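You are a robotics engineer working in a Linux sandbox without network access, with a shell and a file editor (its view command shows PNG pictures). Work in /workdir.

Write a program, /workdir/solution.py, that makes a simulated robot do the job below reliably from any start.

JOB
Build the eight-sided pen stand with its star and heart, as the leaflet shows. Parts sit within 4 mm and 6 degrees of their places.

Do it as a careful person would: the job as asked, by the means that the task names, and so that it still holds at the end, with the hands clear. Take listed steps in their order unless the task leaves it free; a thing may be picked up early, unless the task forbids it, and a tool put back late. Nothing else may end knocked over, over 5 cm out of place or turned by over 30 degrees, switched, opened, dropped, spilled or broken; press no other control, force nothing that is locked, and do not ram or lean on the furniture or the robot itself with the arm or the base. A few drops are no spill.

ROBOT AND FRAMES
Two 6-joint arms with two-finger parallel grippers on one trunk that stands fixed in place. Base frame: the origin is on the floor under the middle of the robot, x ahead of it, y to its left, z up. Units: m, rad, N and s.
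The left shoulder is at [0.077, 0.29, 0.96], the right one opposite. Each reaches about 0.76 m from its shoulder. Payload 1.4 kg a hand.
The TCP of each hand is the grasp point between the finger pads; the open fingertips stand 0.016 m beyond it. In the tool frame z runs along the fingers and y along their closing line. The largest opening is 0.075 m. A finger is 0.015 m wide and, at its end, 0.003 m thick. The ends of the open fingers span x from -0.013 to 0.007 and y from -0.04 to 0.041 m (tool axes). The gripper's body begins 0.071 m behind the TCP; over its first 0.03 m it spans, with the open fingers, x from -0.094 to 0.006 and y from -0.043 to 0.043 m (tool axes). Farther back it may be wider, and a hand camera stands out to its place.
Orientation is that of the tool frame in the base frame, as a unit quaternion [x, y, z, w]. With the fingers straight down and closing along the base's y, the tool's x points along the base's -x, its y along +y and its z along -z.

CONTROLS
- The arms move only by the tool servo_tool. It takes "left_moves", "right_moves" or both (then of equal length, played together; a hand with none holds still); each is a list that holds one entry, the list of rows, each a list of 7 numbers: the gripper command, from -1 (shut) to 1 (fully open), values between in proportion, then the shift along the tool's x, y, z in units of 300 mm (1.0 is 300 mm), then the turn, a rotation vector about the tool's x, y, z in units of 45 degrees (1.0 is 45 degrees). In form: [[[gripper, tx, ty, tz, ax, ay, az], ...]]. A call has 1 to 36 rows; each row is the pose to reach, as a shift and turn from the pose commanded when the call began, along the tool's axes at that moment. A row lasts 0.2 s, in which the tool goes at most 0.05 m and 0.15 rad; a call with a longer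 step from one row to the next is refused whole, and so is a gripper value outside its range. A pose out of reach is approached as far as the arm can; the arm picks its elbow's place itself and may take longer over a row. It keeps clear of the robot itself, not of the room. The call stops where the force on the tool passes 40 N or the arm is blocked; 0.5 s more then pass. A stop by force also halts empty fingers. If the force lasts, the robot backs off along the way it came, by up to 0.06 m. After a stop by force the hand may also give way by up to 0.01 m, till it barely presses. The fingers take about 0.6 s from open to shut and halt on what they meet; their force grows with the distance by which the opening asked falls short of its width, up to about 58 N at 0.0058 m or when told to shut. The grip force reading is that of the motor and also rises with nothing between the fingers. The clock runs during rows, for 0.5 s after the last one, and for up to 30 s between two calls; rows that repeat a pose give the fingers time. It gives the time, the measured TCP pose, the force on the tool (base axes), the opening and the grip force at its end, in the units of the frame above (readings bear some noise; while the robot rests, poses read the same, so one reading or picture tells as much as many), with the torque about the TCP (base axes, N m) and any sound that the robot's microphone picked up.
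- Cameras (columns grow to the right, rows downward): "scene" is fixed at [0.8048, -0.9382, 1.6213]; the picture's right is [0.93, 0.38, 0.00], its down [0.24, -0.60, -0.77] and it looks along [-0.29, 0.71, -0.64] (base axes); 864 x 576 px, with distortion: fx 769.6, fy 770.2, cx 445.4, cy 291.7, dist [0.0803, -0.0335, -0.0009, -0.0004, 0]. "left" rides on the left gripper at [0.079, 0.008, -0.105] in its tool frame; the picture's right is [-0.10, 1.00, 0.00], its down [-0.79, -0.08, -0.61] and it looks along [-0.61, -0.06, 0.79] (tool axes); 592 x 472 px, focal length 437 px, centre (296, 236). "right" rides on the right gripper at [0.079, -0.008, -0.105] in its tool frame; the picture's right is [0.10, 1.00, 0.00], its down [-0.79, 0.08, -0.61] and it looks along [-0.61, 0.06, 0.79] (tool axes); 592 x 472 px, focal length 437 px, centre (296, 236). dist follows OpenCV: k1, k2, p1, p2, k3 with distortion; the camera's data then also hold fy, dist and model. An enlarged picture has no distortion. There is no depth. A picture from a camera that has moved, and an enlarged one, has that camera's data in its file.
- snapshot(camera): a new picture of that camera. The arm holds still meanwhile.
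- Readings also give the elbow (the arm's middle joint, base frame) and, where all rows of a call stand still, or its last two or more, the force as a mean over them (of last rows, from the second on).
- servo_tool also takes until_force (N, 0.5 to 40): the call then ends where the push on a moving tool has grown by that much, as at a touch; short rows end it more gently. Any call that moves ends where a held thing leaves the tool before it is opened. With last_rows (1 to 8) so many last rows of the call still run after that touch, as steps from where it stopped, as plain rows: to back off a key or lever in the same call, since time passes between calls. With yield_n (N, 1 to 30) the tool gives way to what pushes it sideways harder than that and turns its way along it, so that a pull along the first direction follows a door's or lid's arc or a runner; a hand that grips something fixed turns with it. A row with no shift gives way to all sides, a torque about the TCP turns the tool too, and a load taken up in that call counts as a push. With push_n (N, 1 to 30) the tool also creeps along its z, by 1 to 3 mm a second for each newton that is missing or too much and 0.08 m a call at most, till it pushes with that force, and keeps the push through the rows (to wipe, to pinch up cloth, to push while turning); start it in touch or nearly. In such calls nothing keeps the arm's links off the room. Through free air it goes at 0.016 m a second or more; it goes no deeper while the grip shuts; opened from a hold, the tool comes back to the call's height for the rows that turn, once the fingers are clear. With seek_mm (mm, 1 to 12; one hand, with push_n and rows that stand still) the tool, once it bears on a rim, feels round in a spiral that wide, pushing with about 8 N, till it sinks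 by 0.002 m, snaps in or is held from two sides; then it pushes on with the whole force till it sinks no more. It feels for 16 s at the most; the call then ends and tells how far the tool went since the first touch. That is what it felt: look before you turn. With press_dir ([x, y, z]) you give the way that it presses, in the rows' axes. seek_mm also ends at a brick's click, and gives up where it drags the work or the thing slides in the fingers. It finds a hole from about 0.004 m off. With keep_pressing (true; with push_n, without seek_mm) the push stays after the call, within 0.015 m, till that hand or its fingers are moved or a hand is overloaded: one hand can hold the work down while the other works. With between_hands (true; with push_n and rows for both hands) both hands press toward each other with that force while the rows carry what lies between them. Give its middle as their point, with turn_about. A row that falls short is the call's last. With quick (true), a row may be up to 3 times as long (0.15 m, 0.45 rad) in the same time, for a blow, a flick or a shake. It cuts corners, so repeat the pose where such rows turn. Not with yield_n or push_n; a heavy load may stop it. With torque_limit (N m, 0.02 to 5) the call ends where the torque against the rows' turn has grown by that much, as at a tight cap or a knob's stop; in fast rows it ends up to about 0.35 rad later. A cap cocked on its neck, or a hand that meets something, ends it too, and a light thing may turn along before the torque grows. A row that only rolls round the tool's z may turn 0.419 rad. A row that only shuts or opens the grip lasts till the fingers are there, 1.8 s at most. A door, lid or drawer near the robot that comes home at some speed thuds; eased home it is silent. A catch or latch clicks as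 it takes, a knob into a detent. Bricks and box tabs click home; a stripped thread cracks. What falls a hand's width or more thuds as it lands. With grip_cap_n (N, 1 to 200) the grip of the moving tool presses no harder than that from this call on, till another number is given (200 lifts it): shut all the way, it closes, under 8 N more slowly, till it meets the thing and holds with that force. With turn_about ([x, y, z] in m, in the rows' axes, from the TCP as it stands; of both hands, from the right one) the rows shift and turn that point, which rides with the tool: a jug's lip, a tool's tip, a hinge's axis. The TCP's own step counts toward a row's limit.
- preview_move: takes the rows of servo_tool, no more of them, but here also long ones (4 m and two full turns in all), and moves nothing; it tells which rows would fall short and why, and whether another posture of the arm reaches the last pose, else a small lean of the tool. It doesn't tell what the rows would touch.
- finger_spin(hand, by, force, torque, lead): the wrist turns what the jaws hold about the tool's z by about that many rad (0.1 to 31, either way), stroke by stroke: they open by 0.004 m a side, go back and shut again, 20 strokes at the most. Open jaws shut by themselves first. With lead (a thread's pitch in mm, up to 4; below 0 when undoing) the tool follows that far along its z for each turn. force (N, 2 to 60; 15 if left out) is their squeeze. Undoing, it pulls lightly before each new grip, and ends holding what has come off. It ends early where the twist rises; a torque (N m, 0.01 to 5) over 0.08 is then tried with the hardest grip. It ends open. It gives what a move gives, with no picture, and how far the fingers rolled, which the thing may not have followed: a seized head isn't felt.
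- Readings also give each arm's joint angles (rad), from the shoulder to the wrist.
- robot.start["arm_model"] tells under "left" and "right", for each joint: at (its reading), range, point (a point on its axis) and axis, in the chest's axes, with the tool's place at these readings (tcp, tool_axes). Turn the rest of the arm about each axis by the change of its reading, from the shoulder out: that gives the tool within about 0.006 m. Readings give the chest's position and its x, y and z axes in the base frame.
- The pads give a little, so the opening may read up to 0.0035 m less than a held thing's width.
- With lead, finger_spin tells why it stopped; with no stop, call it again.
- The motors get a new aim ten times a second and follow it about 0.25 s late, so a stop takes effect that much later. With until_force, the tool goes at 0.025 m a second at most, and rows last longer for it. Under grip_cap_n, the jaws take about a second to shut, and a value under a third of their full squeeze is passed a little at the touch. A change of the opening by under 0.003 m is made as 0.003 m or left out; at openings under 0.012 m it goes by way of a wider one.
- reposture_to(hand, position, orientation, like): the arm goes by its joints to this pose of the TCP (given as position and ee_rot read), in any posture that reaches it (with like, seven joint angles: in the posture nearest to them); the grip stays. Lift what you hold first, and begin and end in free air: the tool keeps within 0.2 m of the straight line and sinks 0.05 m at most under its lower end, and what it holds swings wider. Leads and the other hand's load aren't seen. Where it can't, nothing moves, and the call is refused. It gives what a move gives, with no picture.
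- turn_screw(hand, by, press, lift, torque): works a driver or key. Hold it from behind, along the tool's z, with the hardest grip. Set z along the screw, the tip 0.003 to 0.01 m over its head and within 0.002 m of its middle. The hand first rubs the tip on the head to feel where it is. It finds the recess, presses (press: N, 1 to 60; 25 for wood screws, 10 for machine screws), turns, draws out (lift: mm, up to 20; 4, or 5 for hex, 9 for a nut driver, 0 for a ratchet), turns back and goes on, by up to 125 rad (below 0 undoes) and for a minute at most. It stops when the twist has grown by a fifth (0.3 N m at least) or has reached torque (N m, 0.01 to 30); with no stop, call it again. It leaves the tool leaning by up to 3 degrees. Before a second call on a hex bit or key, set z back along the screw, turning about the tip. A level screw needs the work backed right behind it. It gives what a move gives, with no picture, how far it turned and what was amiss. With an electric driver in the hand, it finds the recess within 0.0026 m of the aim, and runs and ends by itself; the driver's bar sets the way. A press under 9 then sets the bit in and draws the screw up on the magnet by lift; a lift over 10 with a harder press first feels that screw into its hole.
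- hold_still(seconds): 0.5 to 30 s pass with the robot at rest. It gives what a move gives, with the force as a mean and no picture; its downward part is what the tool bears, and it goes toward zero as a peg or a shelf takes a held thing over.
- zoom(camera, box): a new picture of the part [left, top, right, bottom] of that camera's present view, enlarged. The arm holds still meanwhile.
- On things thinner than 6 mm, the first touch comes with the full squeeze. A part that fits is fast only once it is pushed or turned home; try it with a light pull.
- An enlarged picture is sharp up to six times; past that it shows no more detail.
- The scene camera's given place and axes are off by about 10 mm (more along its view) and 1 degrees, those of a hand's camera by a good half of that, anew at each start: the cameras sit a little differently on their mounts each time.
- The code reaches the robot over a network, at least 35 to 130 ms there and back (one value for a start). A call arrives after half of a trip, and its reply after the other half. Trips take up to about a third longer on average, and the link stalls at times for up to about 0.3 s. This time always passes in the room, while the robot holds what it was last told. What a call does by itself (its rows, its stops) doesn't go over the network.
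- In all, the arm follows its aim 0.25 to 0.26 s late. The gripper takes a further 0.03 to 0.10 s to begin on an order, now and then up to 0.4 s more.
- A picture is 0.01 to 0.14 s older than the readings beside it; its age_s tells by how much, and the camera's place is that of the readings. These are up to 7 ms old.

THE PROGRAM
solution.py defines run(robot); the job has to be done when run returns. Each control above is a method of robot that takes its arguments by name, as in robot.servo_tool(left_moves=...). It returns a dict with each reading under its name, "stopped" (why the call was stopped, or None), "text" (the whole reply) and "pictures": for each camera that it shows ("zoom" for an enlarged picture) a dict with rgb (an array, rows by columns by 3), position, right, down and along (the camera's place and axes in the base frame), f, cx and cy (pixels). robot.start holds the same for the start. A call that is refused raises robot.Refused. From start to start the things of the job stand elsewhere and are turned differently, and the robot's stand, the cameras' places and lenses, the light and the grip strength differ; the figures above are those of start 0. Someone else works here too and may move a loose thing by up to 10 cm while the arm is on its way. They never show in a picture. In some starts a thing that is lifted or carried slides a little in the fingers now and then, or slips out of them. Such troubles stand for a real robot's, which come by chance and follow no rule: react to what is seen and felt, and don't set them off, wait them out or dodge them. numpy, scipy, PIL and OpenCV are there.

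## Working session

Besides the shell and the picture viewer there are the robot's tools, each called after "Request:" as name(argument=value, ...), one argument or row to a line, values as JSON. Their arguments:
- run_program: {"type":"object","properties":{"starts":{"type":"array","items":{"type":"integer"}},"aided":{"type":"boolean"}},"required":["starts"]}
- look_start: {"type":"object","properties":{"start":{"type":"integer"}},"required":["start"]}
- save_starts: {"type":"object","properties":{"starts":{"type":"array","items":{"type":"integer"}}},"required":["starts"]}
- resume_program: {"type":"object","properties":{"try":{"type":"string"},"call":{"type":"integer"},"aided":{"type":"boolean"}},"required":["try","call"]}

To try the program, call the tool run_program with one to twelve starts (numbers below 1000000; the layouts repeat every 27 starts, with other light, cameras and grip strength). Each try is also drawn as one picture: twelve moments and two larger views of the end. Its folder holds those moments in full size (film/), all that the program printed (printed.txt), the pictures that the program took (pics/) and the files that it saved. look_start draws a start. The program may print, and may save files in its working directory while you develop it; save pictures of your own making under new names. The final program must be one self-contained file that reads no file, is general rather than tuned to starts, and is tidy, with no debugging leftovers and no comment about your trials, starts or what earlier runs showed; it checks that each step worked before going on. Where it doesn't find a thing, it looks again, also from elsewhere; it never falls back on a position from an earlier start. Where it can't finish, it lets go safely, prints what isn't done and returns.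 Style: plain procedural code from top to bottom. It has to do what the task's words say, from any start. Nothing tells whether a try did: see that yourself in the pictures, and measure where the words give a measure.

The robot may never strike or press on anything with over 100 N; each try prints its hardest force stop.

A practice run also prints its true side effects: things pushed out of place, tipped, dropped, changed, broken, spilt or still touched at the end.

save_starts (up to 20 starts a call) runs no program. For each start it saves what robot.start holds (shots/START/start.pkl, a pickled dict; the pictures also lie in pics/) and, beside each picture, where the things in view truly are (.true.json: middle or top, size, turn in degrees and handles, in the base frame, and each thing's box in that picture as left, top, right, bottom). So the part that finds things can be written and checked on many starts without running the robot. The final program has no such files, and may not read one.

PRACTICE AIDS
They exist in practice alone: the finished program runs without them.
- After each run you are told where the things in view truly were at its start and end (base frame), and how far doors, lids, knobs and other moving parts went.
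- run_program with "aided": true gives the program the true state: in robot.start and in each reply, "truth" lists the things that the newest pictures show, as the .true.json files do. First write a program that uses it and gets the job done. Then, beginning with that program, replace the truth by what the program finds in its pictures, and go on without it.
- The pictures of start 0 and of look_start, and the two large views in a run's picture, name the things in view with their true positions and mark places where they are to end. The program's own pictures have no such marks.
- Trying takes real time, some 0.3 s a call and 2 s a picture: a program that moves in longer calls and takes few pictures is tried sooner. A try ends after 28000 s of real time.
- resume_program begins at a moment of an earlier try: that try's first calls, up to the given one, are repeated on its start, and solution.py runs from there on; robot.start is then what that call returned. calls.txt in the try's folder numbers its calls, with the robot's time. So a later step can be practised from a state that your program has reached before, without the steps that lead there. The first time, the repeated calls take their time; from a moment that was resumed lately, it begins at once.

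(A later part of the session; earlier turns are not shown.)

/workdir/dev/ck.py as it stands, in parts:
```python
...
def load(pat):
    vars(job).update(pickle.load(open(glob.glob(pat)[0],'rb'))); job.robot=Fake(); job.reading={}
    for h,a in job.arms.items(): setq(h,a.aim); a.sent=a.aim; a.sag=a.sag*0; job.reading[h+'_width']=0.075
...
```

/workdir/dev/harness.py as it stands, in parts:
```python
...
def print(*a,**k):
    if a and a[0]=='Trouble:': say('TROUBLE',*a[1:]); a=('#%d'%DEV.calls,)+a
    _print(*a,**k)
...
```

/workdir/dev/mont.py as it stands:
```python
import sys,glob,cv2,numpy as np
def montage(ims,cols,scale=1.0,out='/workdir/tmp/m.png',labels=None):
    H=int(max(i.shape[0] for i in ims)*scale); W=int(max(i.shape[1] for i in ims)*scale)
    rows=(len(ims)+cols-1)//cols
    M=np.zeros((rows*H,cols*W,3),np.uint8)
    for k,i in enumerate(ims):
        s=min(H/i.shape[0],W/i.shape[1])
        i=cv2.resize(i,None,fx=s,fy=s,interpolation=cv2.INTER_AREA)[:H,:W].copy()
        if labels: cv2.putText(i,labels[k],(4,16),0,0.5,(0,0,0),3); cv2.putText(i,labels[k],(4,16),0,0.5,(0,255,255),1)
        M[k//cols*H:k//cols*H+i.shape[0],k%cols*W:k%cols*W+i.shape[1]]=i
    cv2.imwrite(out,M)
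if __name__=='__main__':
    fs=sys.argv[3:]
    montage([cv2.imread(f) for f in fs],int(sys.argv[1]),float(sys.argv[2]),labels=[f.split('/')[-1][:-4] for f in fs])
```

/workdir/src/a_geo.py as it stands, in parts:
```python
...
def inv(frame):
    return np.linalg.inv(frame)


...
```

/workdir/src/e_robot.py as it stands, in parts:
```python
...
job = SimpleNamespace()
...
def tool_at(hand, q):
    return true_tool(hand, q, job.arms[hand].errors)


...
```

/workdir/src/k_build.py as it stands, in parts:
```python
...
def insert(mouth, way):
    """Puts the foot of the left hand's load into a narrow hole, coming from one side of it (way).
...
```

```bash
cd /workdir && cat src/d_arm.py src/e_robot.py src/f_space.py
```

```text
# ---------------------------------------------------------------- the arms' geometry and its errors

SIDE = dict(right=1, left=-1)
JOINT_LOW = np.array([-2.583, -1.536, 0.035, -1.536, 0.035, -2.059])
JOINT_HIGH = np.array([3.019, 2.059, 3.054, 1.536, 3.107, 2.059])
UPPER_ARM, FOREARM, FOREARM_SET, WRIST_LINK = 0.264, 0.245, 0.06, 0.074
TCP_FROM_WRIST = np.array([0.044, 0, 0.1663])
# An arm's errors: six joint offsets, the shift and turn of its camera, the shift and turn of its foot.
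ERROR_SPREAD = np.r_[[0.04] * 6, [0.006] * 3, [0.01] * 3, [0.015] * 3, [0.004] * 3]


def shoulder(hand):
    return np.array([0.06, -0.3 * SIDE[hand], 0.96])


def about(axis, angle, position=(0, 0, 0)):
    result = np.eye(4)
    i, j = (axis + 1) % 3, (axis + 2) % 3
    result[i, i] = result[j, j] = np.cos(angle)
    result[j, i], result[i, j] = np.sin(angle), -np.sin(angle)
    result[:3, 3] = position
    return result


def forward(hand, q):
    side = SIDE[hand]
    return (about(2, side * q[0], shoulder(hand)) @ about(1, q[1], (0.02, 0, 0)) @ about(1, q[2], (0, 0, UPPER_ARM))
            @ about(1, q[3], (-FOREARM_SET, 0, FOREARM)) @ about(0, side * (q[4] - np.pi / 2), (0, 0, WRIST_LINK))
            @ about(2, side * q[5]) @ pose(TCP_FROM_WRIST))


def backward(hand, frame):
    """The joint angles for a tool pose, and how much farther the elbow could stretch."""
    side = SIDE[hand]
    wrist = frame[:3, 3] - frame[:3, :3] @ TCP_FROM_WRIST - shoulder(hand)
    bearing = np.arctan2(wrist[1], wrist[0])
    axes = (about(2, -bearing) @ frame)[:3, :3]
    pitch = np.arctan2(axes[0, 2], axes[2, 2]) % (2 * np.pi)
    out = np.hypot(*wrist[:2]) - 0.02 - WRIST_LINK * np.sin(pitch)
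    high = wrist[2] - WRIST_LINK * np.cos(pitch)
    lower, kink = np.hypot(FOREARM, FOREARM_SET), np.arctan2(FOREARM_SET, FOREARM)
    bend = np.arccos(np.clip((out ** 2 + high ** 2 - UPPER_ARM ** 2 - lower ** 2) / (2 * UPPER_ARM * lower), -1, 1))
    lift = np.arctan2(out, high) - np.arctan2(lower * np.sin(bend), UPPER_ARM + lower * np.cos(bend))
    q = [side * bearing, lift, bend + kink, pitch - lift - bend - kink,
         np.pi / 2 + side * np.arcsin(np.clip(-axes[1, 2], -1, 1)), side * np.arctan2(axes[1, 0], axes[1, 1])]
    return np.array(q), UPPER_ARM + lower - np.hypot(out, high)


def foot_of(errors):
    return pose(errors[12:15], rot(errors[15:18]))


def true_tool(hand, q, errors):
    return foot_of(errors) @ forward(hand, q + errors[:6])


def true_mount(mount, errors):
    return mount @ pose(errors[6:9], rot(errors[9:12]))


# ---------------------------------------------------------------- moving the arms

job = SimpleNamespace()
SHAKE = np.array([0.012, 0.03, -0.03, 0.025, 0.012, 0.012])
LAG = np.array([0.0042, 0.017, 0.012, 0.014, 0.0075, 0.005])
FULL_OPENING = 0.075


class Stuck(Exception):
    """A step cannot be finished."""


def call(control, **arguments):
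    reply = getattr(job.robot, control)(**arguments)
    if "left_position" in reply:
        job.reading = reply
    return reply


def read_tool(hand):
    return pose(job.reading[hand + "_position"], Rotation.from_quat(job.reading[hand + "_ee_rot"]).as_matrix())


def joints(hand):
    return backward(hand, read_tool(hand))[0]


def tool_at(hand, q):
    return true_tool(hand, q, job.arms[hand].errors)


def tool(hand):
    return tool_at(hand, joints(hand))


def opening(hand):
    return job.reading[hand + "_width"]


def joints_for(hand, frame):
    """The joint readings at which the tool truly has this pose, and the margin (m) by which it is in reach."""
    errors = job.arms[hand].errors
    q, slack = backward(hand, inv(foot_of(errors)) @ frame)
    q = q - errors[:6]
    wrist = np.hypot(*(carry(frame, -TCP_FROM_WRIST) - shoulder(hand))[:2])
    stretch = backward(hand, forward(hand, q))[1] if q[2] > 0.3 else -0.01
    return q, min(slack, stretch, 0.1 * np.minimum(q - JOINT_LOW, JOINT_HIGH - q).min(), wrist - 0.17)


def in_reach(hand, frames):
    return all(joints_for(hand, frame)[1] > 6 * MM for frame in frames)


def hand_pose(point, heading, tilt):
    """The TCP at a point; the fingers, leaning by tilt from straight down, point along the heading and close across it."""
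    return pose(point) @ turn(z=heading) @ turn(y=-tilt) @ np.diag([-1.0, 1, -1, 1])


def bearing(hand, point):
    return np.arctan2(*(point - shoulder(hand))[1::-1])


def send(hand, commands, **options):
    """Sends joint angles as rows."""
    arm = job.arms[hand]
    while len(commands):
        steps = [inv(forward(hand, arm.sent)) @ forward(hand, q) for q in commands[:36]]
        count = next((k for k, step in enumerate(steps) if np.linalg.norm(rotvec(step)) > 2.6), len(steps))
        rows = [[float(x) for x in (arm.grip, *step[:3, 3] / 0.3, *rotvec(step) / (45 * DEG))] for step in steps[:count]]
        reply = call("servo_tool", **{hand + "_moves": [rows]}, **options)
        arm.sent, commands = commands[count - 1], commands[count:]
        if reply["stopped"] or "out of reach" in reply["text"]:
            arm.aim = arm.sent = joints(hand)
            raise Stuck(f"the {hand} arm was stopped: {reply['stopped'] or 'out of reach'}")


def play(hand, path):
    """Moves along joint angles, each joint led by what its friction holds back."""
    arm = job.arms[hand]
    lead, commands = arm.sent - arm.sag - arm.aim, []
    for q in path:
        lead = np.clip(lead + np.clip(4 * (q - arm.aim), -0.6 * LAG, 0.6 * LAG), -LAG, LAG)
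        commands.append(q + lead + arm.sag)
        arm.aim = q
    send(hand, commands)


def eased(count):
    return (1 - np.cos(np.pi * np.arange(1, count + 1) / count)) / 2


def gap_between(first, second):
    return np.linalg.norm((second - first)[:3, 3]), np.linalg.norm(rotvec(inv(first) @ second))


def between(first, second, part):
    return pose(first[:3, 3] + part * (second - first)[:3, 3], first[:3, :3] @ rot(part * rotvec(inv(first) @ second)))


def paced(hand, curve, pace):
    """Joint angles along a curve (from 0 to 1), eased, with at most pace (m) or 3 * pace (rad) a row."""
    frames = [forward(hand, curve(part)) for part in np.linspace(0, 1, 21)]
    fastest = max(max(far, turned / 3) for far, turned in map(gap_between, frames, frames[1:])) * 20
    return [curve(part) for part in eased(max(2, int(np.ceil(fastest * np.pi / 2 / pace))))]


def straight(hand, start, goal, pace):
    first = tool_at(hand, start)
    return paced(hand, lambda part: joints_for(hand, between(first, goal, part))[0], pace)


def glide(hand, goal, pace=0.015):
    play(hand, straight(hand, job.arms[hand].aim, goal, pace))


def step_through(hand, *goals, pace=0.003):
    """Moves through these poses in short, even steps."""
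    start, path = tool_at(hand, job.arms[hand].aim), []
    for goal in goals:
        far, turned = gap_between(start, goal)
        count = max(3, int(np.ceil(max(far, turned / 3) / pace)))
        path += [joints_for(hand, between(start, goal, (k + 1) / count))[0] for k in range(count)]
        start = goal
    play(hand, path)


def nudge(hand, goal):
    """Moves to a nearby pose from where the tool has really got to."""
    job.arms[hand].aim = joints(hand)
    step_through(hand, goal, pace=0.002)


def shaken(q, strength=1.0, count=18):
    """Commands that wiggle ever less about a posture, so that the joints' friction doesn't hold them off it."""
    return [q + SHAKE * strength * (-1) ** k * (1 - k / count) for k in range(count + 1)]


def settle(hand, goal, within_mm=1.5, tries=2):
    """Brings the tool to a nearby pose in spite of the friction."""
    arm = job.arms[hand]
    wanted = joints_for(hand, goal)[0]
    for _ in range(tries):
        send(hand, [q + arm.sag for q in straight(hand, arm.aim, goal, 0.012) + shaken(wanted)])
        arm.aim = joints(hand)
        far, turned = gap_between(tool(hand), goal)
        arm.sag = np.clip(arm.sag + 0.4 * (wanted - arm.aim), -0.04, 0.04)
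        if max(far, 0.1 * turned) < within_mm * MM:
            return


def grip(hand, width, force=200, rows=4):
    """Sets the fingers' opening and the most that they squeeze. Gives the opening that they reach."""
    arm = job.arms[hand]
    arm.grip = float(np.clip(2 * width / FULL_OPENING - 1, -1, 1))
    send(hand, [arm.sent] * rows, grip_cap_n=force)
    return opening(hand)


# ---------------------------------------------------------------- keeping clear of things

HULLS = dict(
    base=[prism(box(-104, 52, -52, 52), 0, 13, 0), prism(box(-94, -62, -42, 42), 0, 29, 0),
          prism(circle(45.5, 8), 0, 29, 0), prism(circle(26, 8), 0, 41, 0)],
    holder=SHAPES["holder"], liner=[prism(circle(29, 12), 0, 72, 0)], rim=[prism(circle(43.3, 8), 0, 18, 0)],
    star=[prism(box(-5, 5, -2, 2), 0, 90, 0), prism(box(-26, 26, -2.5, 2.5), 88, 137, 0)],
    heart=[prism(box(-5, 5, -2, 2), 0, 45, 0), prism(box(-20, 20, -2.5, 2.5), 42, 77, 0)],
    **{kind: [prism(box(-10, 10, -2, 2), 0, 114, 0)] for kind in ("plain", "green", "stave")})
BLADE = [(15.5, -6), (8, -13), (0, -21), (-10, -31), (-20, -42), (-33, -60), (-44, -97)]


def hand_points(width):
    """Points on the fingers, the gripper's body, the wrist and the camera, in the tool's axes."""
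    points = [(x, side * (width / MM / 2 + thick), z) for z, edge in BLADE for side in (-1, 1)
              for x in np.linspace(edge, 5.5, int(2 - edge / 16)) for thick in (0, 3 + 0.33 * (15.5 - z))]
    points += [(x, y, z) for x in np.linspace(-97, 7, 6) for y in np.linspace(-43, 43, 5) for z in (-56, -85)]
    points += [(x, y, z) for x, y in circle(29, 8, (-44, 0)) for z in (-110, -135, -160, -190)]
    points += [(x, 0, -124) for x in (0, 20, 40, 60)]
    points += [(81 + x, y, -123 + z) for x, z in ((15, 0), (0, 15), (-15, 0), (0, -15)) for y in (-18, 0, 18)]
    return np.array(points) * MM


def hull_points(things):
    return np.vstack([carry(frame, hull["points"][::4]) for kind, frame in things for hull in HULLS[kind]])


def gaps_to(points, things):
    """How far each point is at least from the things."""
    gaps = np.full(len(points), 0.2)
    for kind, frame in things:
        for hull in HULLS[kind]:
            near = np.flatnonzero(np.linalg.norm(points - carry(frame, hull["middle"]), axis=1) < hull["radius"] + 0.05)
            planes = hull["planes"] @ inv(frame)
            gaps[near] = np.minimum(gaps[near], (points[near] @ planes[:, :3].T + planes[:, 3]).max(1))
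    return gaps


def other_hand(hand):
    return "left" if hand == "right" else "right"


def things_of(names):
    return [(job.kinds[name], job.poses[name]) for name in names]


def standing(*but):
    """The names of the things whose place is known, apart from those in a hand."""
    return [name for name in job.poses if name not in but and all(name != arm.load for arm in job.arms.values())]


def group_of(name):
    """A thing and what stands in it."""
    return [name] + [other for other in standing() if job.stands_in.get(other) == name]


def loaded_points(hand, width):
    arm = job.arms[hand]
    load = [hull_points([(job.kinds[arm.load], arm.hold)])] if arm.load else []
    return np.vstack([hand_points(width)] + load)


def clearances(hand, frames, width, but=()):
    """For each tool pose, the least gap from the hand and its load to the things, the table and the other hand."""
    own = loaded_points(hand, width)
    points = np.vstack([carry(frame, own) for frame in frames])
    other = other_hand(hand)
    neighbour = cKDTree(carry(tool(other), loaded_points(other, opening(other))))
    gaps = np.minimum(gaps_to(points, things_of(standing(*but))), points[:, 2] - TABLE)
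    gaps = np.minimum(gaps, neighbour.query(points, distance_upper_bound=0.08)[0] - 0.025)
    return gaps.reshape(len(frames), -1).min(1)


def raised(hand, frame, height, back):
    """The pose lifted, and drawn toward the shoulder by back or by as much more as its reach asks."""
    inward = -turn(z=bearing(hand, frame[:3, 3]))[:3, 0]
    choices = [pose(height * UP + inward * (back + more)) @ frame for more in np.arange(0, 0.2, 0.01)]
    return next((choice for choice in choices if joints_for(hand, choice)[1] > 0.003), frame)


def travel(hand, goal, pace=0.04):
    """Goes to a pose in free air, over or round what is in the way."""
    arm = job.arms[hand]
    start, width = tool_at(hand, arm.aim), opening(hand)
    if joints_for(hand, goal)[1] < 0:
        raise Stuck(f"the {hand} hand cannot reach a pose that it needs")
    needed = min(0.02, clearances(hand, [start, goal], width).min() - 2 * MM)
    routes = []
    for level, back in [(0, 0)] + [(level, back) for back in (0, 0.06, 0.14) for level in (0.86, 0.9, 0.94, 0.98, 1.02)]:
        ends = [raised(hand, end, max(level - end[2, 3], 0), back) for end in (start, goal)]
        first, last = (joints_for(hand, end)[0] for end in ends)
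        route = paced(hand, lambda part: first + part * (last - first), pace)
        if level:
            route = straight(hand, arm.aim, ends[0], 0.6 * pace) + route + straight(hand, last, goal, 0.6 * pace)
        else:
            route = paced(hand, lambda part: arm.aim + part * (joints_for(hand, goal)[0] - arm.aim), pace)
        fine = [a + part * (b - a) for a, b in zip([arm.aim] + route, route) for part in (1 / 3, 2 / 3, 1)]
        routes.append((clearances(hand, [tool_at(hand, q) for q in fine], width).min(), route))
        if routes[-1][0] >= needed:
            break
    gap, route = max(routes, key=lambda entry: entry[0])
    if gap < min(needed, 4 * MM):
        raise Stuck(f"the {hand} hand finds no free way")
    play(hand, route)
```

```bash
cd /workdir && cat src/g_look.py src/g_room.py src/h_start.py src/j_base.py
```

```text
# ---------------------------------------------------------------- looking, and learning the arms' errors

FINGERTIPS = np.array([(4.5, -39.5, 16), (4.5, 40.5, 16)]) * MM
CLEAR_RAY = np.array([-np.sin(21 * DEG), 0, np.cos(21 * DEG)])
LEVEL = [0.02, 0.02, 1e-6, 1e-5, 1e-5, 10 * DEG]
KEY_COLOUR = dict(holder=WOOD, base=MAGENTA, rim=MAGENTA, liner=PINK)
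PERIOD = dict(holder=2 * np.pi, base=2 * np.pi, rim=45 * DEG, liner=1 * DEG, plain=np.pi, green=np.pi, star=np.pi, heart=np.pi)


def camera_pose(camera):
    if camera == "scene":
        return job.scene_camera
    arm = job.arms[camera]
    return tool(camera) @ true_mount(arm.mount, arm.errors)


def look(camera, points=None, margin=0.0):
    """A view of these points with a margin (m) round them, or of all that the camera sees."""
    whole = dict(job.lenses[camera], camera=camera_pose(camera))
    low, high = np.zeros(2), whole["size"].astype(float)
    if points is not None:
        pixels = np.clip(project(whole, points), low, high)
        pad = 6 + margin * whole["f"] / np.linalg.norm(np.mean(points, 0) - whole["camera"][:3, 3])
        half = high * np.clip(((np.ptp(pixels, axis=0) + 2 * pad) / high).max(), 1 / 6, 1) / 2
        middle = np.clip((pixels.min(0) + pixels.max(0)) / 2, half, high - half)
        low, high = middle - half, middle + half
    reply = call("zoom", camera=camera, box=[int(round(x)) for x in (*low, *high)])
    return dict(make_view(reply["pictures"]["zoom"], whole["white"]), camera=camera_pose(camera))


def view_pose(hand, target, heading, tilt, distance):
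    """A tool pose from which the hand's camera sees the target clear of the fingers."""
    frame = hand_pose(target, heading, tilt)
    return frame @ pose(-job.arms[hand].mount[:3, 3] - distance * CLEAR_RAY)


def calibrate(hand):
    """Fits the arm's errors to where its camera was seen to be, and to where it sees its own fingertips."""
    arm = job.arms[hand]

    def misfits(errors):
        mount = true_mount(arm.mount, errors)
        found = [errors / ERROR_SPREAD]
        for q, camera, point in arm.sightings:
            slip = true_tool(hand, q, errors) @ mount @ inv(camera)
            found += [(carry(slip, point) - point) / MM, rotvec(slip) / (0.4 * DEG)]
        if arm.tips is not None:
            seen = carry(inv(mount), FINGERTIPS)
            found.append((seen[:, :2] / seen[:, 2:] - arm.tips).ravel() / 0.002)
        return np.concatenate(found)

    arm.errors = least_squares(misfits, arm.errors, x_scale=ERROR_SPREAD, loss="soft_l1", f_scale=2.0, max_nfev=8).x


def find_fingertips(hand, view):
    """Where the open fingers end in the hand's own picture, as directions; None if they don't stand out."""
    own = dict(view, camera=true_mount(job.arms[hand].mount, job.arms[hand].errors))
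    _, patches = cv2.connectedComponents((view["classes"] == DARK).astype(np.uint8))
    tips = []
    for tip in FINGERTIPS:
        column, row = project(own, tip + (-10 * MM, 0.2 * tip[1], -40 * MM)).astype(int)
        rows, columns = np.nonzero((patches == patches[row, column]) & (patches > 0))
        near = np.abs(columns - project(own, tip)[0]) < 50
        if not near.any():
            return None
        top = near & (rows <= rows[near].min() + 1)
        tips.append((columns[top].mean(), rows[near].min()))
        if np.ptp(columns[top]) > 12 or np.linalg.norm(tips[-1] - project(own, tip)) > 60:
            return None
    return (np.array(tips) - view["centre"]) / view["f"]


def sight(hand, view, names, doubt):
    """Learns from a hand's view of things whose places are known. Gives whether they matched."""
    things = things_of(names)
    if aim_camera(view, things, things_of(standing(*names)), doubt) < 0.4:
        return False
    points = points_of(things)
    point = points[within(view, project(view, points))].mean(0)
    arm = job.arms[hand]
    arm.sightings = arm.sightings[:6] + arm.sightings[6:][-12:] + [(joints(hand), view["camera"], point)]
    calibrate(hand)
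    return True


def learn_arm(hand, names):
    """Views the things from several sides to learn the arm's errors."""
    arm = job.arms[hand]
    target = np.mean([job.poses[name][:3, 3] for name in names[:2]], 0) + 0.04 * UP
    tips = []
    for swing, tilt, distance in ((0, 10, 0.33), (50, 15, 0.33), (25, 30, 0.36), (-25, 25, 0.36), (-55, 5, 0.33), (0, 25, 0.31)):
        goals = [view_pose(hand, target, bearing(hand, target) + swing * DEG, (tilt + more) * DEG, distance) for more in (0, 10, -10, 20, -20)]
        goals = [goal for goal in goals if joints_for(hand, goal)[1] > 0.01 and clearances(hand, [goal], FULL_OPENING)[0] > 0.045]
        if not goals:
            continue
        travel(hand, goals[0])
        view = look(hand)
        tips += [found for found in [find_fingertips(hand, view)] if found is not None]
        arm.tips = np.median(tips, 0) if tips else None
        sight(hand, view, names, 0.03 if arm.sightings else 0.06)
    if len(arm.sightings) < 3 or arm.tips is None:
        raise Stuck(f"the {hand} camera does not make out the parts")


def displace(names, motion):
    for name in names:
        job.poses[name] = motion @ job.poses[name]


def refit(name, doubt, spread=LEVEL):
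    """Measures a thing on the table, and what stands in it, near its last known place. Gives whether it is there."""
    names = group_of(name)
    things, others = things_of(names), things_of(standing(*names))
    view = look("scene", points_of(things), doubt + 0.01)
    step = slide_level(view, things, others, doubt)[0] if doubt > 4 * MM else np.eye(4)
    things = moved(step, things)
    if name == "base":
        things, others = things[:1], others + things[1:]
    motion, share = fit([view], things, others, reaches_for(min(doubt, 0.015)), spread)
    if share > 0.5:
        displace(names, motion @ step)
    return share > 0.5


def find(name, spread=LEVEL):
    """Finds a thing, and what stands in it, anywhere in the scene camera's picture. Gives whether it is there."""
    names = group_of(name)
    before = {member: job.poses[member] for member in names}
    for guess in search(look("scene"), things_of(names), things_of(standing(*names)), KEY_COLOUR[name], PERIOD[name])[:3]:
        displace(names, guess)
        if refit(name, 0.015, spread):
            return True
        job.poses.update(before)
    return False


def locate(name):
    """Makes sure of where a thing on the table is."""
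    if not refit(name, 0.02) and not find(name):
        raise Stuck(f"the {name} is not to be seen")


# ---------------------------------------------------------------- the free part of the table

CELL = 4 * MM
MAP_CORNER, MAP_SIZE = np.array([0.0, -0.7]), (275, 300)


def map_table(view, things):
    """For each cell of the table's level, how far it lies from all that is neither bare table nor one of the things."""
    cells = MAP_CORNER + CELL * np.moveaxis(np.indices(MAP_SIZE), 0, -1)
    pixels = project(view, np.dstack([cells, np.full(MAP_SIZE, TABLE)])).astype(np.float32)
    shade = cv2.GaussianBlur(np.log(view["rgb"] + 0.05), (0, 0), 1.0)
    change = np.sqrt(sum(cv2.Sobel(shade, -1, *way, scale=1 / 8) ** 2 for way in ((1, 0), (0, 1)))).max(2)
    border = cv2.dilate(((change > 0.02) | (view["classes"] != OTHER)).astype(np.uint8), np.ones((3, 3)))
    plain = (cv2.remap(border, pixels[..., 0], pixels[..., 1], cv2.INTER_NEAREST) == 0) & within(view, pixels)
    _, patches = cv2.connectedComponents(cv2.morphologyEx(plain.astype(np.uint8), cv2.MORPH_OPEN, np.ones((3, 3))), connectivity=4)
    covered = (trace(view, pixels.reshape(-1, 2), things)[2] >= 0).reshape(MAP_SIZE).astype(np.uint8)
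    spanned = np.zeros(MAP_SIZE, np.uint8)
    cv2.fillConvexPoly(spanned, cv2.convexHull(((hull_points(things)[:, :2] - MAP_CORNER) / CELL).astype(np.int32)[:, ::-1].copy()), 1)
    bare = np.isin(patches, patches[(spanned > 0) & (patches > 0)])
    free = cv2.morphologyEx((bare | (covered > 0) | (spanned > 0)).astype(np.uint8), cv2.MORPH_CLOSE, np.ones((7, 7)))
    return cv2.distanceTransform(free, cv2.DIST_L2, 5) * CELL


def room_at(points):
    cells = np.clip(np.rint((np.asarray(points)[..., :2] - MAP_CORNER) / CELL).astype(int), 0, np.array(MAP_SIZE) - 1)
    return job.room[cells[..., 0], cells[..., 1]]


# ---------------------------------------------------------------- getting ready

STAVES = [f"stave {k}" for k in range(8)]


def begin(robot):
    job.robot, job.reading = robot, robot.start
    job.arms, job.lenses, job.poses, job.kinds, job.stands_in = {}, {}, {}, {}, {}
    job.fitted = set()
    job.focus = np.array([0.55, -0.1, TABLE])
    for camera, picture in robot.start["pictures"].items():
        white = white_of(picture["rgb"])
        view = make_view(picture, white)
        job.lenses[camera] = dict(white=white, f=view["f"], centre=view["centre"], size=view["size"])
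        if camera == "scene":
            job.scene_camera = view["camera"]
        else:
            job.arms[camera] = SimpleNamespace(
                aim=joints(camera), sent=joints(camera), grip=1.0, sag=np.zeros(6), errors=np.zeros(len(ERROR_SPREAD)),
                load=None, hold=None, mount=inv(read_tool(camera)) @ view["camera"], sightings=[], tips=None)


def park(hand):
    """Draws a hand back, out of the other's way, with its camera on the place of the work."""
    arm = job.arms[hand]
    spot = shoulder(hand) + 0.26 * turn(z=-18 * DEG)[:3, 0] + 0.04 * UP
    goal = hand_pose(spot, np.arctan2(*(job.focus - spot)[1::-1]), 15 * DEG)
    if gap_between(tool_at(hand, arm.aim), goal)[0] > 0.02:
        travel(hand, goal)
    if not arm.load and opening(hand) < 0.07:
        grip(hand, FULL_OPENING)


def find_holder():
    """Finds the holder, and by it corrects the scene camera and tells the plain staves from the green ones."""
    names = ["holder", "star", "heart"] + STAVES
    for name, (kind, frame) in zip(names, full_holder(shift(z=TABLE))):
        job.kinds[name], job.poses[name] = kind, frame
    job.stands_in = {name: "holder" for name in names[1:]}
    if not find("holder", [0.02, 0.02, 0.01, 1 * DEG, 1 * DEG, 10 * DEG]):
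        raise Stuck("the holder is not to be seen")
    seen = job.poses["holder"]
    levelling = about(2, yaw_of(seen), (*seen[:2, 3], TABLE)) @ inv(seen)
    job.scene_camera = levelling @ job.scene_camera
    displace(names, levelling)
    view = look("scene", points_of(things_of(names)), 0.01)
    aim_camera(view, things_of(names), [], 0.015)
    job.scene_camera = view["camera"]
    upper_half = np.outer(np.arange(70, 110, 4) * MM, UP)
    greenness = [np.mean(classes_at(view, project(view, carry(job.poses[name], upper_half))) == GREEN) for name in STAVES]
    for rank, k in enumerate(np.argsort(greenness)):
        job.kinds[STAVES[k]] = "plain" if rank < 4 else "green"


def survey():
    job.poses.clear()
    park("right")
    park("left")
    find_holder()
    for name in ("liner", "base", "rim"):
        job.kinds[name], job.poses[name] = name, shift(z=TABLE)
        if not find(name):
            raise Stuck(f"the {name} is not to be seen")
    job.room = map_table(look("scene"), things_of(standing()))
    choose_work_place()
    for hand in ("left", "right"):
        learn_arm(hand, ["holder", "base", "liner"] + group_of("holder")[1:])
        park(hand)


# ---------------------------------------------------------------- sliding and turning the base
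# The left hand sets staves whose faces lie along its arm, so the base is turned for each pair of pockets.
# A turn of the base is told by the direction of its block, counted from the left arm's direction.

PLATE = prism(box(-104, 52, -52, 52), 6, 6.1, 0)["points"][:-4:12]
RADIUS = dict(liner=28 * MM, rim=43 * MM)
BLOCK_TURNS = (0, -90, -45, -135)


def plate_points(frames):
    return np.vstack([carry(frame, PLATE) for frame in frames])


def work_pose(block, across=None):
    """The base's pose beside the holder for a turn of it."""
    for along in np.arange(0.135, 0.2, 0.005):
        ring = carry(job.poses["holder"], (along, job.across if across is None else across, 0))
        frame = about(2, bearing("left", ring) + (block + 180) * DEG, ring)
        if gaps_to(plate_points([frame]), things_of(["holder"])).min() > 0.01:
            break
    return frame


def work_sweep(across=None):
    return [work_pose(block, across) for block in range(0, -136, -15)]


def choose_work_place():
    """Picks the place along the holder at which the base has most room to turn."""
    job.across = max(np.arange(-0.08, 0.05, 0.01), key=lambda across: min(
        room_at(plate_points(work_sweep(across))).min(), 0.035) - 0.1 * abs(across + 0.03))
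    job.focus = work_pose(-90)[:3, 3]


def loose_parts():
    return [name for name in standing() if name in RADIUS and name not in job.stands_in]


def in_the_way(name, path):
    centre = job.poses[name][None, :3, 3] + 6 * MM * UP
    gaps = np.linalg.norm(plate_points(path) - centre, axis=1).reshape(len(path), -1).min(1) - RADIUS[name]
    return gaps.min() < min(0.012, gaps[0] - 2 * MM)


def base_routes(goal):
    """Ways for the base to slide to a goal, turning either way round about some place."""
    start = job.poses["base"]
    swing = wrap(yaw_of(goal) - yaw_of(start))
    first, last = start[:3, 3], goal[:3, 3]
    grid = [carry(job.poses["holder"], (x, y, 0)) for x in np.arange(0.14, 0.33, 0.03) for y in np.arange(-0.11, 0.08, 0.03)]
    for via in [(first + last) / 2, first, last] + grid:
        for angle in (swing, swing - np.copysign(2 * np.pi, swing)):
            for share in (0.5, 0):
                stops = np.array([(*first, 0), (*via, share * angle), (*via, (1 - share) * angle), (*last, angle)])
                lengths = np.r_[0, np.cumsum(np.linalg.norm(np.diff(stops, axis=0) * (1, 1, 1, 0.1), axis=1) + 1e-6)]
                marks = np.linspace(0, lengths[-1], int(lengths[-1] / 0.008) + 3)
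                rows = np.array([np.interp(marks, lengths, column) for column in stops.T]).T
                yield lengths[-1], [about(2, yaw_of(start) + row[3], row[:3]) for row in rows]


def plan_slide(goal):
    """The base's poses on the shortest way that is clear of the holder and the table's limits, and of loose parts if it can."""
    def cost(route):
        length, path = route
        points = plate_points(path)
        gaps = np.minimum(room_at(points) - 5 * MM, gaps_to(points, things_of(["holder"]))).reshape(len(path), -1).min(1)
        farthest = max(np.hypot(*(frame[:3, 3] - shoulder("right"))[:2]) for frame in path[1:])
        return (length + 60 * max(min(0.008, gaps[0]) - gaps.min(), 0) + 20 * max(farthest - 0.69, 0)
                + 0.3 * sum(in_the_way(name, path) for name in loose_parts()))
    return min(base_routes(goal), key=cost)[1]


def set_aside(name, path):
    """Puts a loose part on a free spot, away from these poses of the base and from the hand that slides it."""
    spots = np.array([(x, y, TABLE) for x in np.arange(0.2, 0.8, 0.015) for y in np.arange(-0.55, 0.3, 0.015)])
    obstacles = [("base", frame) for frame in path[::2]] + things_of(standing(name))
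    distance = np.linalg.norm((spots - shoulder("right"))[:, :2], axis=1)
    margins = [room_at(spots) - RADIUS[name], gaps_to(spots + 6 * MM * UP, obstacles) - RADIUS[name] - 0.01, 0.69 - distance, distance - 0.42,
               carry(inv(job.poses["holder"]), spots)[:, 0]]
    if name == "liner":
        wrists = [frame[:3, 3] - 0.11 * turn(z=bearing("right", frame[:3, 3]))[:3, 0] for frame in path]
        margins.append(cKDTree(wrists).query(spots)[0] - 0.07)
    merit = np.minimum(np.min(margins, 0), 0.025) - 0.04 * np.linalg.norm(spots - job.poses[name][:3, 3], axis=1)
    if np.min(margins, 0)[merit.argmax()] < 0:
        raise Stuck(f"there is no free place for the {name}")
    spot = pose(spots[merit.argmax()])
    pick("right", [name], spot)
    spot = facing("right", name, job.arms["right"].hold, spot)
    travel("right", raised("right", tool_for("right", spot), 0.04, 0))
    step_through("right", tool_for("right", lifted(spot, 0.02)), tool_for("right", lifted(spot, -1.5 * MM)))
    let_go("right", GRIPS[name][0] * MM, spot)
    park("right")
    locate(name)


def base_grasps():
    """Ways to hold the base: by a stave that stands in it, else by its boss. Each as (thing, tool pose, width, opening, force)."""
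    staves = [name for name in group_of("base") if name in STAVES]
    for name in staves:
        frame = job.poses[name]
        for quarter in range(4):
            heading, width = yaw_of(frame) + quarter * 90 * DEG, (0.003, 0.019)[quarter % 2]
            if abs(wrap(heading - bearing("right", frame[:3, 3]))) < 80 * DEG:
                for tilt in (35, 45, 55):
                    yield name, pad_pose(carry(frame, (0, 0, 0.107)), heading, tilt * DEG), width, width + 0.02, 200
    if group_of("base") == ["base"]:
        boss = carry(job.poses["base"], (0, 0, 0.043))
        for tilt in range(35, 61, 5):
            for swing in sorted(range(-60, 61, 15), key=abs):
                yield "base", pad_pose(boss, bearing("right", boss) + swing * DEG, tilt * DEG), 0.047, FULL_OPENING, 200


def plan_stroke(path):
    """The grasp with which the right hand gets the base farthest along the path, and how many poses that is."""
    best, best_merit = (None, 0), 0
    for choice in base_grasps():
        name, grasp, _, wide, _ = choice
        tools = [frame @ inv(path[0]) @ grasp for frame in path]
        count = next((k for k, frame in enumerate(tools) if not in_reach("right", [frame, lifted(frame, 0.03)])), len(path))
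        gap = clearances("right", [grasp], wide, [name])[0]
        if count + 1 <= best_merit or count < 2 or gap < 1 * MM:
            continue
        count = int(np.cumprod(clearances("right", tools[:count], wide, group_of("base")) > 8 * MM).sum())
        merit = count + min(gap, 0.006) / 0.01
        if count > 1 and merit > best_merit:
            best, best_merit = (choice, count), merit
    return best


def slide_base(choice, path):
    """Takes hold of the base, slides it along these poses and lets go where it has got to."""
    name, grasp, width, wide, force = choice
    pinch("right", name, grasp, wide, width, force)
    relative = inv(job.poses["base"]) @ tool("right")
    job.arms["right"].aim = joints("right")
    play("right", [joints_for("right", lifted(frame @ relative, 1.5 * MM))[0] for frame in path + path[-1:]])
    displace(group_of("base"), path[-1] @ inv(job.poses["base"]))
    if name != "base" and refit("base", 0.02):
        step_through("right", job.poses["base"] @ relative)
    here = tool("right")
    grip("right", min(wide, width + 0.014) if name != "base" else wide)
    step_through("right", lifted(here, 0.02), raised("right", here, 0.05, 0), pace=0.006)


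def bring_base(block):
    """Gets the base to its place beside the holder, turned as asked, with no loose part where it has to turn."""
    for _ in range(7):
        locate("base")
        goal = work_pose(block)
        far, turned = gap_between(job.poses["base"], goal)
        if far < 0.015 and turned < 7 * DEG:
            return
        park("left")
        for name in loose_parts():
            locate(name)
        path = plan_slide(goal)
        choice, count = plan_stroke(path)
        blocking = [name for name in loose_parts() if in_the_way(name, path) or (name == "liner" and count < min(len(path), 5))]
        if job.arms["right"].load or blocking:
            set_aside(job.arms["right"].load or blocking[0], path + work_sweep())
        elif choice is None:
            raise Stuck("the right hand gets no hold on the base")
        else:
            slide_base(choice, path[:count])
            park("right")
    raise Stuck("the base does not get to its place")
```

```bash
cd /workdir && ls; ls dev; cat dev/build.py; cat dev/harness.py 2>/dev/null | head -120; ls runs 2>/dev/null | tail -30
```

```text
dev
pics
runs
shots
solution.py
src
start0
tmp
base0.py
build.py
ck.py
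dry.py
ed.py
errs.py
geo1.py
geo2.py
geo3.py
harness.py
kin.py
kp.py
lib.py
mont.py
pics.py
replay.py
shares.py
sum.py
t1.py
taps.py
z1.py
zc.py
# build.py [dev [FROM_CHECKPOINT|-] [UPTO] [extra files]]
import sys,glob
parts=[open(f).read() for f in sorted(glob.glob('/workdir/src/[a-y]_*.py'))]
a=sys.argv[1:]
if a:
    src=None
    if len(a)>1 and a[1]!='-':
        run,step=a[1].split(':'); src=glob.glob('/workdir/runs/%s_*/ck_*_s%s.pkl'%(run,step))[0]; print(src)
    parts+=['\nFROM=%r\nUPTO=%s\n'%(src,a[2] if len(a)>2 else 99),open('/workdir/dev/harness.py').read()]+[open(f).read() for f in a[3:]]
open('/workdir/solution.py','w').write(''.join(parts))
compile(''.join(parts),'solution.py','exec')


# ======== dev harness
import pickle, time, sys, traceback
np.set_printoptions(precision=1,suppress=True,linewidth=200)
DEV=SimpleNamespace(calls=0,n=0,t0=time.time(),truth=[],views=[],out=open('log.txt','w'),pics=False,last_truth='')
def say(*a):
    print('#%d'%DEV.calls,*a,file=DEV.out,flush=True)
def shout(*a): say(*a); print('#%d'%DEV.calls,*a)
_call=call
def call(control,**a):
    r=_call(control,**a); DEV.calls+=1; DEV.last=r
    if r.get('truth'):
        t=r['truth']; t=t.get('things',t) if isinstance(t,dict) else t
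        DEV.truth=t
    if r.get('stopped'): shout('STOP',r['stopped'][:150])
    elif 'out of reach' in r.get('text',''): shout('OUT OF REACH')
    for line in r.get('text','').split('\n'):
        if 'sound' in line or 'hear' in line.split(':')[0]: say('SOUND',line[:150])
    return r
def pstr(F): return '(%.1f %.1f %.1f | %.1f %.1f %.1f)'%(*(F[:3,3]*1000),*(rotvec(F)/DEG))
def overlay(view,things,others=[],reach=2):
    im=np.clip(view['rgb'][...,::-1]*170,0,255).astype(np.uint8)
    if not things: return im
    o=outline_of(view,things,others)
    if len(o[0])==0: return im
    f,w=find_edges(view,o,reach)
    for u,ww in zip(project(view,o[0]),w):
        cv2.circle(im,tuple((u*16).astype(int)),14,(0,255,0) if ww>0.1 else (255,0,0),-1,cv2.LINE_AA,4)
    return im
def show(tag,view,things=[],others=[]):
    DEV.n+=1; cv2.imwrite('v%04d_%d_%s.jpg'%(DEV.calls,DEV.n,tag),overlay(view,things,others))
def checkpoint(tag):
    d={k:v for k,v in vars(job).items() if k not in('robot','reading')}
    pickle.dump(d,open('ck_%d_%s.pkl'%(DEV.calls,tag),'wb'))
def restore(robot,path):
    vars(job).update(pickle.load(open(path,'rb'))); job.robot=robot; job.reading=robot.start
    DEV.calls=int(path.split('ck_')[-1].split('_')[0])
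    if 'left_position' not in job.reading: call('hold_still',seconds=0.5)
def force(hand): return np.array(job.reading[hand+'_ft_force'])
def around(name,before=None,after=None):
    f=globals()[name]
    def g(*a,**k):
        b=before(*a,**k) if before else None
        try: r=f(*a,**k)
        except Stuck:
            if after: after('STUCK',b,*a,**k)
            raise
        if after: after(r,b,*a,**k)
        return r
    globals()[name]=g
_look=look
def look(*a,**k):
    v=_look(*a,**k); v['n']=DEV.calls; v['name']=a[0]; DEV.views=DEV.views[-3:]+[v]; return v
_fit=fit
def fit(*a,**k):
    r=_fit(*a,**k); DEV.shares=getattr(DEV,'shares',[])[-3:]+[r[1]]; return r
_best_fit=best_fit; DEV.dump=[]
NAMES=dict(plain='plain stave',green='green stave',star='card star',heart='card heart',liner='card liner',rim='eight-sided rim')
def true_error(kind,F):
    base=[t for t in DEV.truth if t['name']=='pen stand base']; same=[t for t in DEV.truth if t['name']==NAMES[kind]]
    if not base or not same: return None
    B=pose(base[0]['centre'])@turn(z=base[0]['yaw']*DEG)@shift(0.026,0,-base[0]['size'][2]/2)
    mid=carry(F,(0,0,np.ptp(points_of([(kind,np.eye(4))],1)[:,2])/2))
    return min((carry(job.poses['base']@inv(B),t['centre']) for t in same),key=lambda p:np.linalg.norm(p-mid)),mid
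def best_fit(*a,**k):
    keep=DEV.shares[-2:]; first=_fit(a[0],a[1],a[2],reaches_for(2.5*a[3]),a[4],a[5]); r=_best_fit(*a,**k); DEV.shares=keep+[r[1]]
    kind,F=a[1][0]; e=true_error(kind,r[0]@F); DEV.err=(F[:3,:3].T@(e[1]-e[0])/MM) if e else None
    DEV.dump.append(dict(n=DEV.calls,step=DEV.step,views=[(v['n'],v['name'],v['camera'].copy()) for v in a[0]],args=a[1:],true=e and e[0],result=r))
    if r[1]!=first[1]: say('    restart %.2f -> %.2f'%(first[1],r[1]),pstr(inv(first[0]@F)@r[0]@F))
    return r
def _ml(r,b,hand,doubt):
    a=job.arms[hand]; T=tool(hand)
    say('  measure',r or '',np.array(DEV.shares[-3:])*100,'change',pstr(inv(T@b[0])@load_pose(hand)),'err',DEV.err,'at',pstr(inv(target(hand,DEV.seat))@load_pose(hand)))
    if DEV.pics or r:
        for v in DEV.views[-2:]: show('m',v,[(job.kinds[a.load],load_pose(hand))]+things_of(['base']),things_of(standing('base')))
around('measure_load',lambda hand,doubt:(job.arms[hand].hold.copy(),job.poses['base'].copy()),_ml)
def _me(r,b,hand,name,frame,doubt,*a):
    if name==job.arms[hand].load and job.arms[hand].grip==-1: return
    say('  confirm',name,np.array(DEV.shares[-3:])*100,pstr(inv(frame)@r) if isinstance(r,np.ndarray) else r,'err',DEV.err)
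    if not isinstance(r,np.ndarray) or DEV.shares[-1]<0.5:
        for v in DEV.views[-2:]: show('c',v,[(job.kinds[name],r if isinstance(r,np.ndarray) else frame)],things_of(standing(name)))
around('measure',None,_me)
def _rf(r,b,name,*a):
    say('  refit',name,r,'%.2f'%DEV.shares[-1],pstr(inv(b)@job.poses[name]))
    if not r or DEV.shares[-1]<0.6: show('refit',DEV.views[-1],things_of(group_of(name)),things_of(standing(*group_of(name))))
around('refit',lambda name,*a:job.poses[name].copy(),_rf)
around('find',None,lambda r,b,name,*a:say('  find',name,r))
around('pinch',None,lambda r,b,hand,name,grasp,*a:say('  pinch',name,r or '','tilt %.0f off %.0f'%(np.arccos(-grasp[2,2])/DEG,wrap(heading_of(grasp)-bearing(hand,grasp[:3,3]))/DEG),'width',opening(hand),pstr(inv(grasp)@tool(hand))))
around('insert',lambda m,o:setattr(DEV,'seat',m))
around('lower_onto',lambda m,o:setattr(DEV,'seat',m))
around('offset_from',None,lambda r,b,hand,seat:say('    offset',r,'F',force(hand)))
around('set_aside',lambda n,p:say('ASIDE',n))
around('slide_base',lambda c,p:say('SLIDE',c[0],len(p)),lambda r,b,c,p:say('  slid',pstr(inv(p[-1])@job.poses['base'])))
around('sight',None,lambda r,b,*a:say('  sight',r,'%.2f'%DEV.shares[-1]))
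around('regroup',lambda:say('REGROUP'))
_print=print
def print(*a,**k):
    if a and a[0]=='Trouble:': say('TROUBLE',*a[1:]); a=('#%d'%DEV.calls,)+a
    _print(*a,**k)
DEV.log=[]
def _sd(r,b,hand,c,**o):
    a=job.arms[hand]; DEV.log.append(dict(n=DEV.calls,hand=hand,by=[f.name for f in traceback.extract_stack()][-7:-2],aim=a.aim.copy(),sag=a.sag.copy(),sent=a.sent.copy(),q=joints(hand),q0=b,path=np.array(c),F=force(hand),load=a.load))
around('send',lambda hand,c,**o:joints(hand),_sd)
def tell_truth():
    T=DEV.truth
    base=[t for t in T if t['name']=='pen stand base']
    if not base: return
    B=pose(base[0]['centre'])@turn(z=base[0]['yaw']*DEG)@shift(0.026,0,-base[0]['size'][2]/2)
    out=[]
    for t in T:
        p=carry(inv(B),t['centre'])*1000
        if t is not base[0] and np.hypot(*p[:2])<90: out.append('%s r%.0f a%.0f z%.0f t%d'%(t['name'].split()[0][:2]+t['name'].split()[-1][:2],np.hypot(*p[:2]),np.arctan2(p[1],p[0])/DEG,(t['foot_top_z'][0]-TABLE)*1000,t['tilt']))
    DEV.last_truth=', '.join(out); say('TRUTH',DEV.last_truth)
def verdict():
    if not DEV.truth: return ''
    bad=[]; items=DEV.last_truth.split(', ')
    for it in items:
        n,r,a,z,t=it.split(); r,a,z,t=(float(x[1:]) for x in (r,a,z,t)); p=r*np.array([np.cos(a*DEG),np.sin(a*DEG)])
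        want,zz={'cali':((0,0),30),'eiri':((0,0),117),'cast':((-78,24),14),'cahe':((-78,-24),14)}.get(n,(None,14))
023_start14
023_start15
023_start16
023_start17
023_start18
023_start19
023_start6
023_start8
024_start12
024_start19
024_start28
024_start29
024_start30
024_start31
024_start32
024_start34
024_start36
024_start37
024_start38
024_start6
025_start19
025_start30
025_start36
025_start38
025_start39
025_start40
025_start41
025_start42
025_start43
025_start6
```

```bash
cd /workdir && sed -n 120,200p dev/harness.py; cat dev/replay.py dev/pics.py; ls runs/025_start19 | head -50; sed -n 1,400p runs/025_start19/log.txt | grep -n "#3[5-9][0-9]" | cut -c1-260 | tail -30
```

```text
        want,zz={'cali':((0,0),30),'eiri':((0,0),117),'cast':((-78,24),14),'cahe':((-78,-24),14)}.get(n,(None,14))
        if want is None: b=round((a-45*(n=='grst'))/90)*90+45*(n=='grst'); want=31.5*np.array([np.cos(b*DEG),np.sin(b*DEG)])
        if np.linalg.norm(p-want)>2.5 or abs(z-zz)>1 or t>2: bad.append(it)
    return '%d parts; off: %s'%(len(items),bad)
def run(robot):
    first=0
    if FROM: restore(robot,FROM); first=int(FROM.split('_')[-1][1:-4])
    else: begin(robot)
    for number in range(first,min(UPTO,len(STEPS))):
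        aim,step,arguments=STEPS[number]
        DEV.step=number; checkpoint('s%d'%number); say('=====',number,aim,'%.0fs'%(time.time()-DEV.t0))
        try:
            if not attempt(step,arguments): shout('GAVE UP',aim); break
        except Exception: shout('CRASH',traceback.format_exc()[-300:]); break
        if DEV.truth: tell_truth()
    else: checkpoint('s%d'%(number+1))
    attempt(regroup,()); look('scene',points_of(things_of(group_of('base'))),0.03) if 'base' in job.poses else 0; tell_truth()
    shout('FINAL',verdict())
    pickle.dump(DEV.dump,open('dump.pkl','wb')); pickle.dump(DEV.log,open('log.pkl','wb')); shout('end %.0fs'%(time.time()-DEV.t0))
exec(open('dev/lib.py').read())
from pics import zooms
import re
def load_ck(d,step):
    vars(job).update(pickle.load(open(glob.glob(f'{d}/ck_*_s{step}.pkl')[0],'rb')))
def load_view(d,n,camera):
    f=zooms(d)[n]; p=json.load(open(f[:-3]+'json')); p['rgb']=cv2.imread(f)[...,::-1]
    v=make_view(p,job.lenses[camera]['white'])
    if camera=='scene': v['camera']=job.scene_camera.copy()
    return v
def pstr(F): return '(%.1f %.1f %.1f | %.1f %.1f %.1f)'%(*(F[:3,3]*1000),*(rotvec(F)/DEG))
# pics.py RUNDIR cols scale call|lo-hi ...   montage of the zoom pictures at these calls
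import sys,glob,cv2
sys.path.insert(0,'/workdir/dev'); from mont import montage
def zooms(d):
    calls=[int(l.split()[0]) for l in open(d+'/calls.txt') if l.strip().endswith('zoom')]
    pics=sorted(glob.glob(d+'/pics/*_zoom.png'),key=lambda f:int(f.split('/')[-1].split('_')[0]))
    return dict(zip(calls[len(calls)-len(pics):],pics))
if __name__=='__main__':
    d=sys.argv[1] if '/' in sys.argv[1] else 'runs/'+sys.argv[1]; Z=zooms(d); want=[]
    for a in sys.argv[4:]:
        lo,hi=(map(int,a.split('-')) if '-' in a else (int(a),int(a))); want+=[c for c in Z if lo<=c<=hi]
    montage([cv2.imread(Z[c]) for c in want],int(sys.argv[2]),float(sys.argv[3]),labels=[str(c) for c in want])
calls.txt
ck_0_s0.pkl
ck_104_s4.pkl
ck_142_s5.pkl
ck_208_s6.pkl
ck_234_s7.pkl
ck_309_s8.pkl
ck_341_s9.pkl
ck_36_s1.pkl
ck_51_s2.pkl
ck_78_s3.pkl
dump.pkl
film
film.png
log.pkl
log.txt
pics
printed.txt
solution.py
v0275_1_m.jpg
v0275_2_m.jpg
v0378_3_refit.jpg
247:#350   refit base True 0.94 (0.0 0.1 -0.0 | -0.0 0.0 0.0)
248:#352   pinch stave 4  tilt 35 off 70 width 0.003 (-1.1 -0.7 -2.1 | 0.1 -0.2 0.0)
249:#354   refit base True 0.91 (-3.5 1.1 -0.0 | -0.0 0.0 2.7)
250:#357   slid (-3.5 1.1 -0.0 | -0.0 0.0 2.7)
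251:#360   refit base True 0.94 (-0.0 0.0 -0.0 | 0.0 0.0 -0.1)
252:#361   refit holder True 0.85 (-0.2 0.1 0.0 | -0.0 0.0 0.1)
253:#366   refit holder True 0.85 (-0.0 0.0 0.0 | -0.0 0.0 -0.0)
254:#368   pinch stave 5  tilt 40 off 1 width 0.003 (2.2 -0.1 1.9 | -0.1 0.3 0.0)
255:#370 STOP stopped in row 28 (left hand): the held thing left the tool; the commanded pose is now the measured one
256:#370 TROUBLE the left arm was stopped: stopped in row 28 (left hand): the held thing left the tool; the commanded pose is now the measured one
257:#370 REGROUP
258:#377   refit base True 0.93 (0.0 0.0 -0.0 | 0.0 0.0 0.0)
259:#378   refit stave 5 False 0.00 (0.0 -0.0 0.0 | -0.0 0.0 0.0)
260:#379 CRASH     ~^^^^^^^^
266:#379 REGROUP
267:#382 TRUTH cali r1 a-148 z30 t0, plst r32 a-90 z14 t0, plst r34 a-0 z14 t3, grst r34 a-45 z14 t3, plst r33 a-180 z14 t3, plst r34 a88 z14 t3, grst r33 a136 z14 t3
268:#382 FINAL 7 parts; off: ['plst r34 a-0 z14 t3', 'grst r34 a-45 z14 t3', 'plst r33 a-180 z14 t3', 'plst r34 a88 z14 t3', 'grst r33 a136 z14 t3']
269:#382 end 775s
```

```bash
cd /workdir && cat dev/lib.py; cat > tmp/drop.py <<'E'
import sys; sys.path.insert(0,'dev')
exec(open('dev/replay.py').read())
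np.set_printoptions(precision=1,suppress=True,linewidth=200)
for d,n,step in (('runs/025_start19',370,9),('runs/024_start12',206,5),('runs/022_start9',414,9)):
    try: L=pickle.load(open(d+'/log.pkl','rb'))
    except Exception as e: print(d,e); continue
    cks=sorted(glob.glob(d+'/ck_*'),key=lambda f:int(f.split('ck_')[1].split('_')[0]))
    ck=[c for c in cks if int(c.split('ck_')[1].split('_')[0])<n][-1]; print(d,ck)
    vars(job).update(pickle.load(open(ck,'rb')))
    for e in L:
        if n-2<=e['n']<=n:
            print(e['n'],e['by'],len(e['path']),e['load'],e['F'])
            if e['n']==n:
                for k,q in enumerate(e['path']):
                    T=tool_at(e['hand'],q); print('   ',k+1,(inv(job.poses['holder'])@T)[:3,3]*1000)
                print('  stop at',(inv(job.poses['holder'])@tool_at(e['hand'],e['q']))[:3,3]*1000)
E
python3 tmp/drop.py 2>&1 | awk 'NR<=3 || /runs|stop|stave|\[.by/ || NR%2==0' | cut -c1-150 | head -90
```

```text
import sys,pickle,json,glob,time
sys.path.insert(0,'/workdir/dev')
for _f in sorted(glob.glob('/workdir/src/[a-y]_*.py')): exec(compile(open(_f).read(),_f,'exec'))
from mont import montage
np.set_printoptions(precision=4,suppress=True,linewidth=200)
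def overlay(view,things,others=[],s=1,reach=2):
    im=np.clip(view['rgb'][...,::-1]*170,0,255).astype(np.uint8)
    im=cv2.resize(im,None,fx=s,fy=s,interpolation=cv2.INTER_CUBIC)
    o=outline_of(view,things,others)
    if len(o[0])==0: return im
    f,w=find_edges(view,o,reach)
    for u,ww in zip(project(view,o[0]),w):
        cv2.circle(im,tuple((((u+0.5)*s-0.5)*16).astype(int)),16,(0,255,0) if ww>0.1 else (255,0,0),-1,cv2.LINE_AA,4)
    return im
PAL=np.array([(160,160,160),(30,30,30),(200,0,200),(180,130,255),(0,0,255),(30,90,170),(170,220,240),(0,255,255),(0,180,0)],np.uint8)
def classim(view): return PAL[view['classes']]
def truth_of(s): return json.load(open(glob.glob(f'/workdir/shots/{s}/pics/*scene.true.json')[0]))['things']
def true_things(tr):
    out=[]
    for t in tr:
        k={'pen stand base':'base','card liner':'liner','eight-sided rim':'rim','card star':'star','card heart':'heart','plain stave':'plain','green stave':'green','stave holder':'holder'}.get(t['name'])
        if not k: continue
        F=pose(t['centre'])@turn(z=t['yaw']*DEG)@turn(x=-t['tilt']*DEG)@shift(0.026 if k=='base' else 0,0,-t['size'][2]/2)
        out.append((k,F))
    return out
runs/025_start19 runs/025_start19/ck_341_s9.pkl
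368 ['fit_stave', 'pick', 'g', 'pinch', 'grip'] 4 None [-0.7  0.4  1.5]
369 ['attempt', 'fit_stave', 'pick', 'step_through', 'play'] 8 stave 5 [-1.2 -0.7 -2.5]
370 ['fit_stave', 'g', 'insert', 'travel', 'play'] 28 stave 5 [ 0.9 -0.3 -0.2]
    2 [-28.2 -43.8 180.5]
    4 [-29.5 -43.2 217.9]
    6 [-31.1 -43.1 260.4]
    8 [-32.1 -43.3 288. ]
    10 [-26.5 -42.6 289.8]
    12 [ 10.7 -31.5 294.9]
    14 [ 61.8  -7.5 300.9]
    16 [100.3  20.5 291.7]
    18 [116.2  38.7 278.8]
    20 [119.6  41.2 277. ]
    22 [129.6  41.4 258.8]
    24 [143.7  41.7 207.3]
    26 [154.7  42.3 166.6]
    28 [159.1  43.  152.7]
  stop at [157.   43.8 161.2]
runs/024_start12 [Errno 2] No such file or directory: 'runs/024_start12/log.pkl'
runs/022_start9 [Errno 2] No such file or directory: 'runs/022_start9/log.pkl'
```

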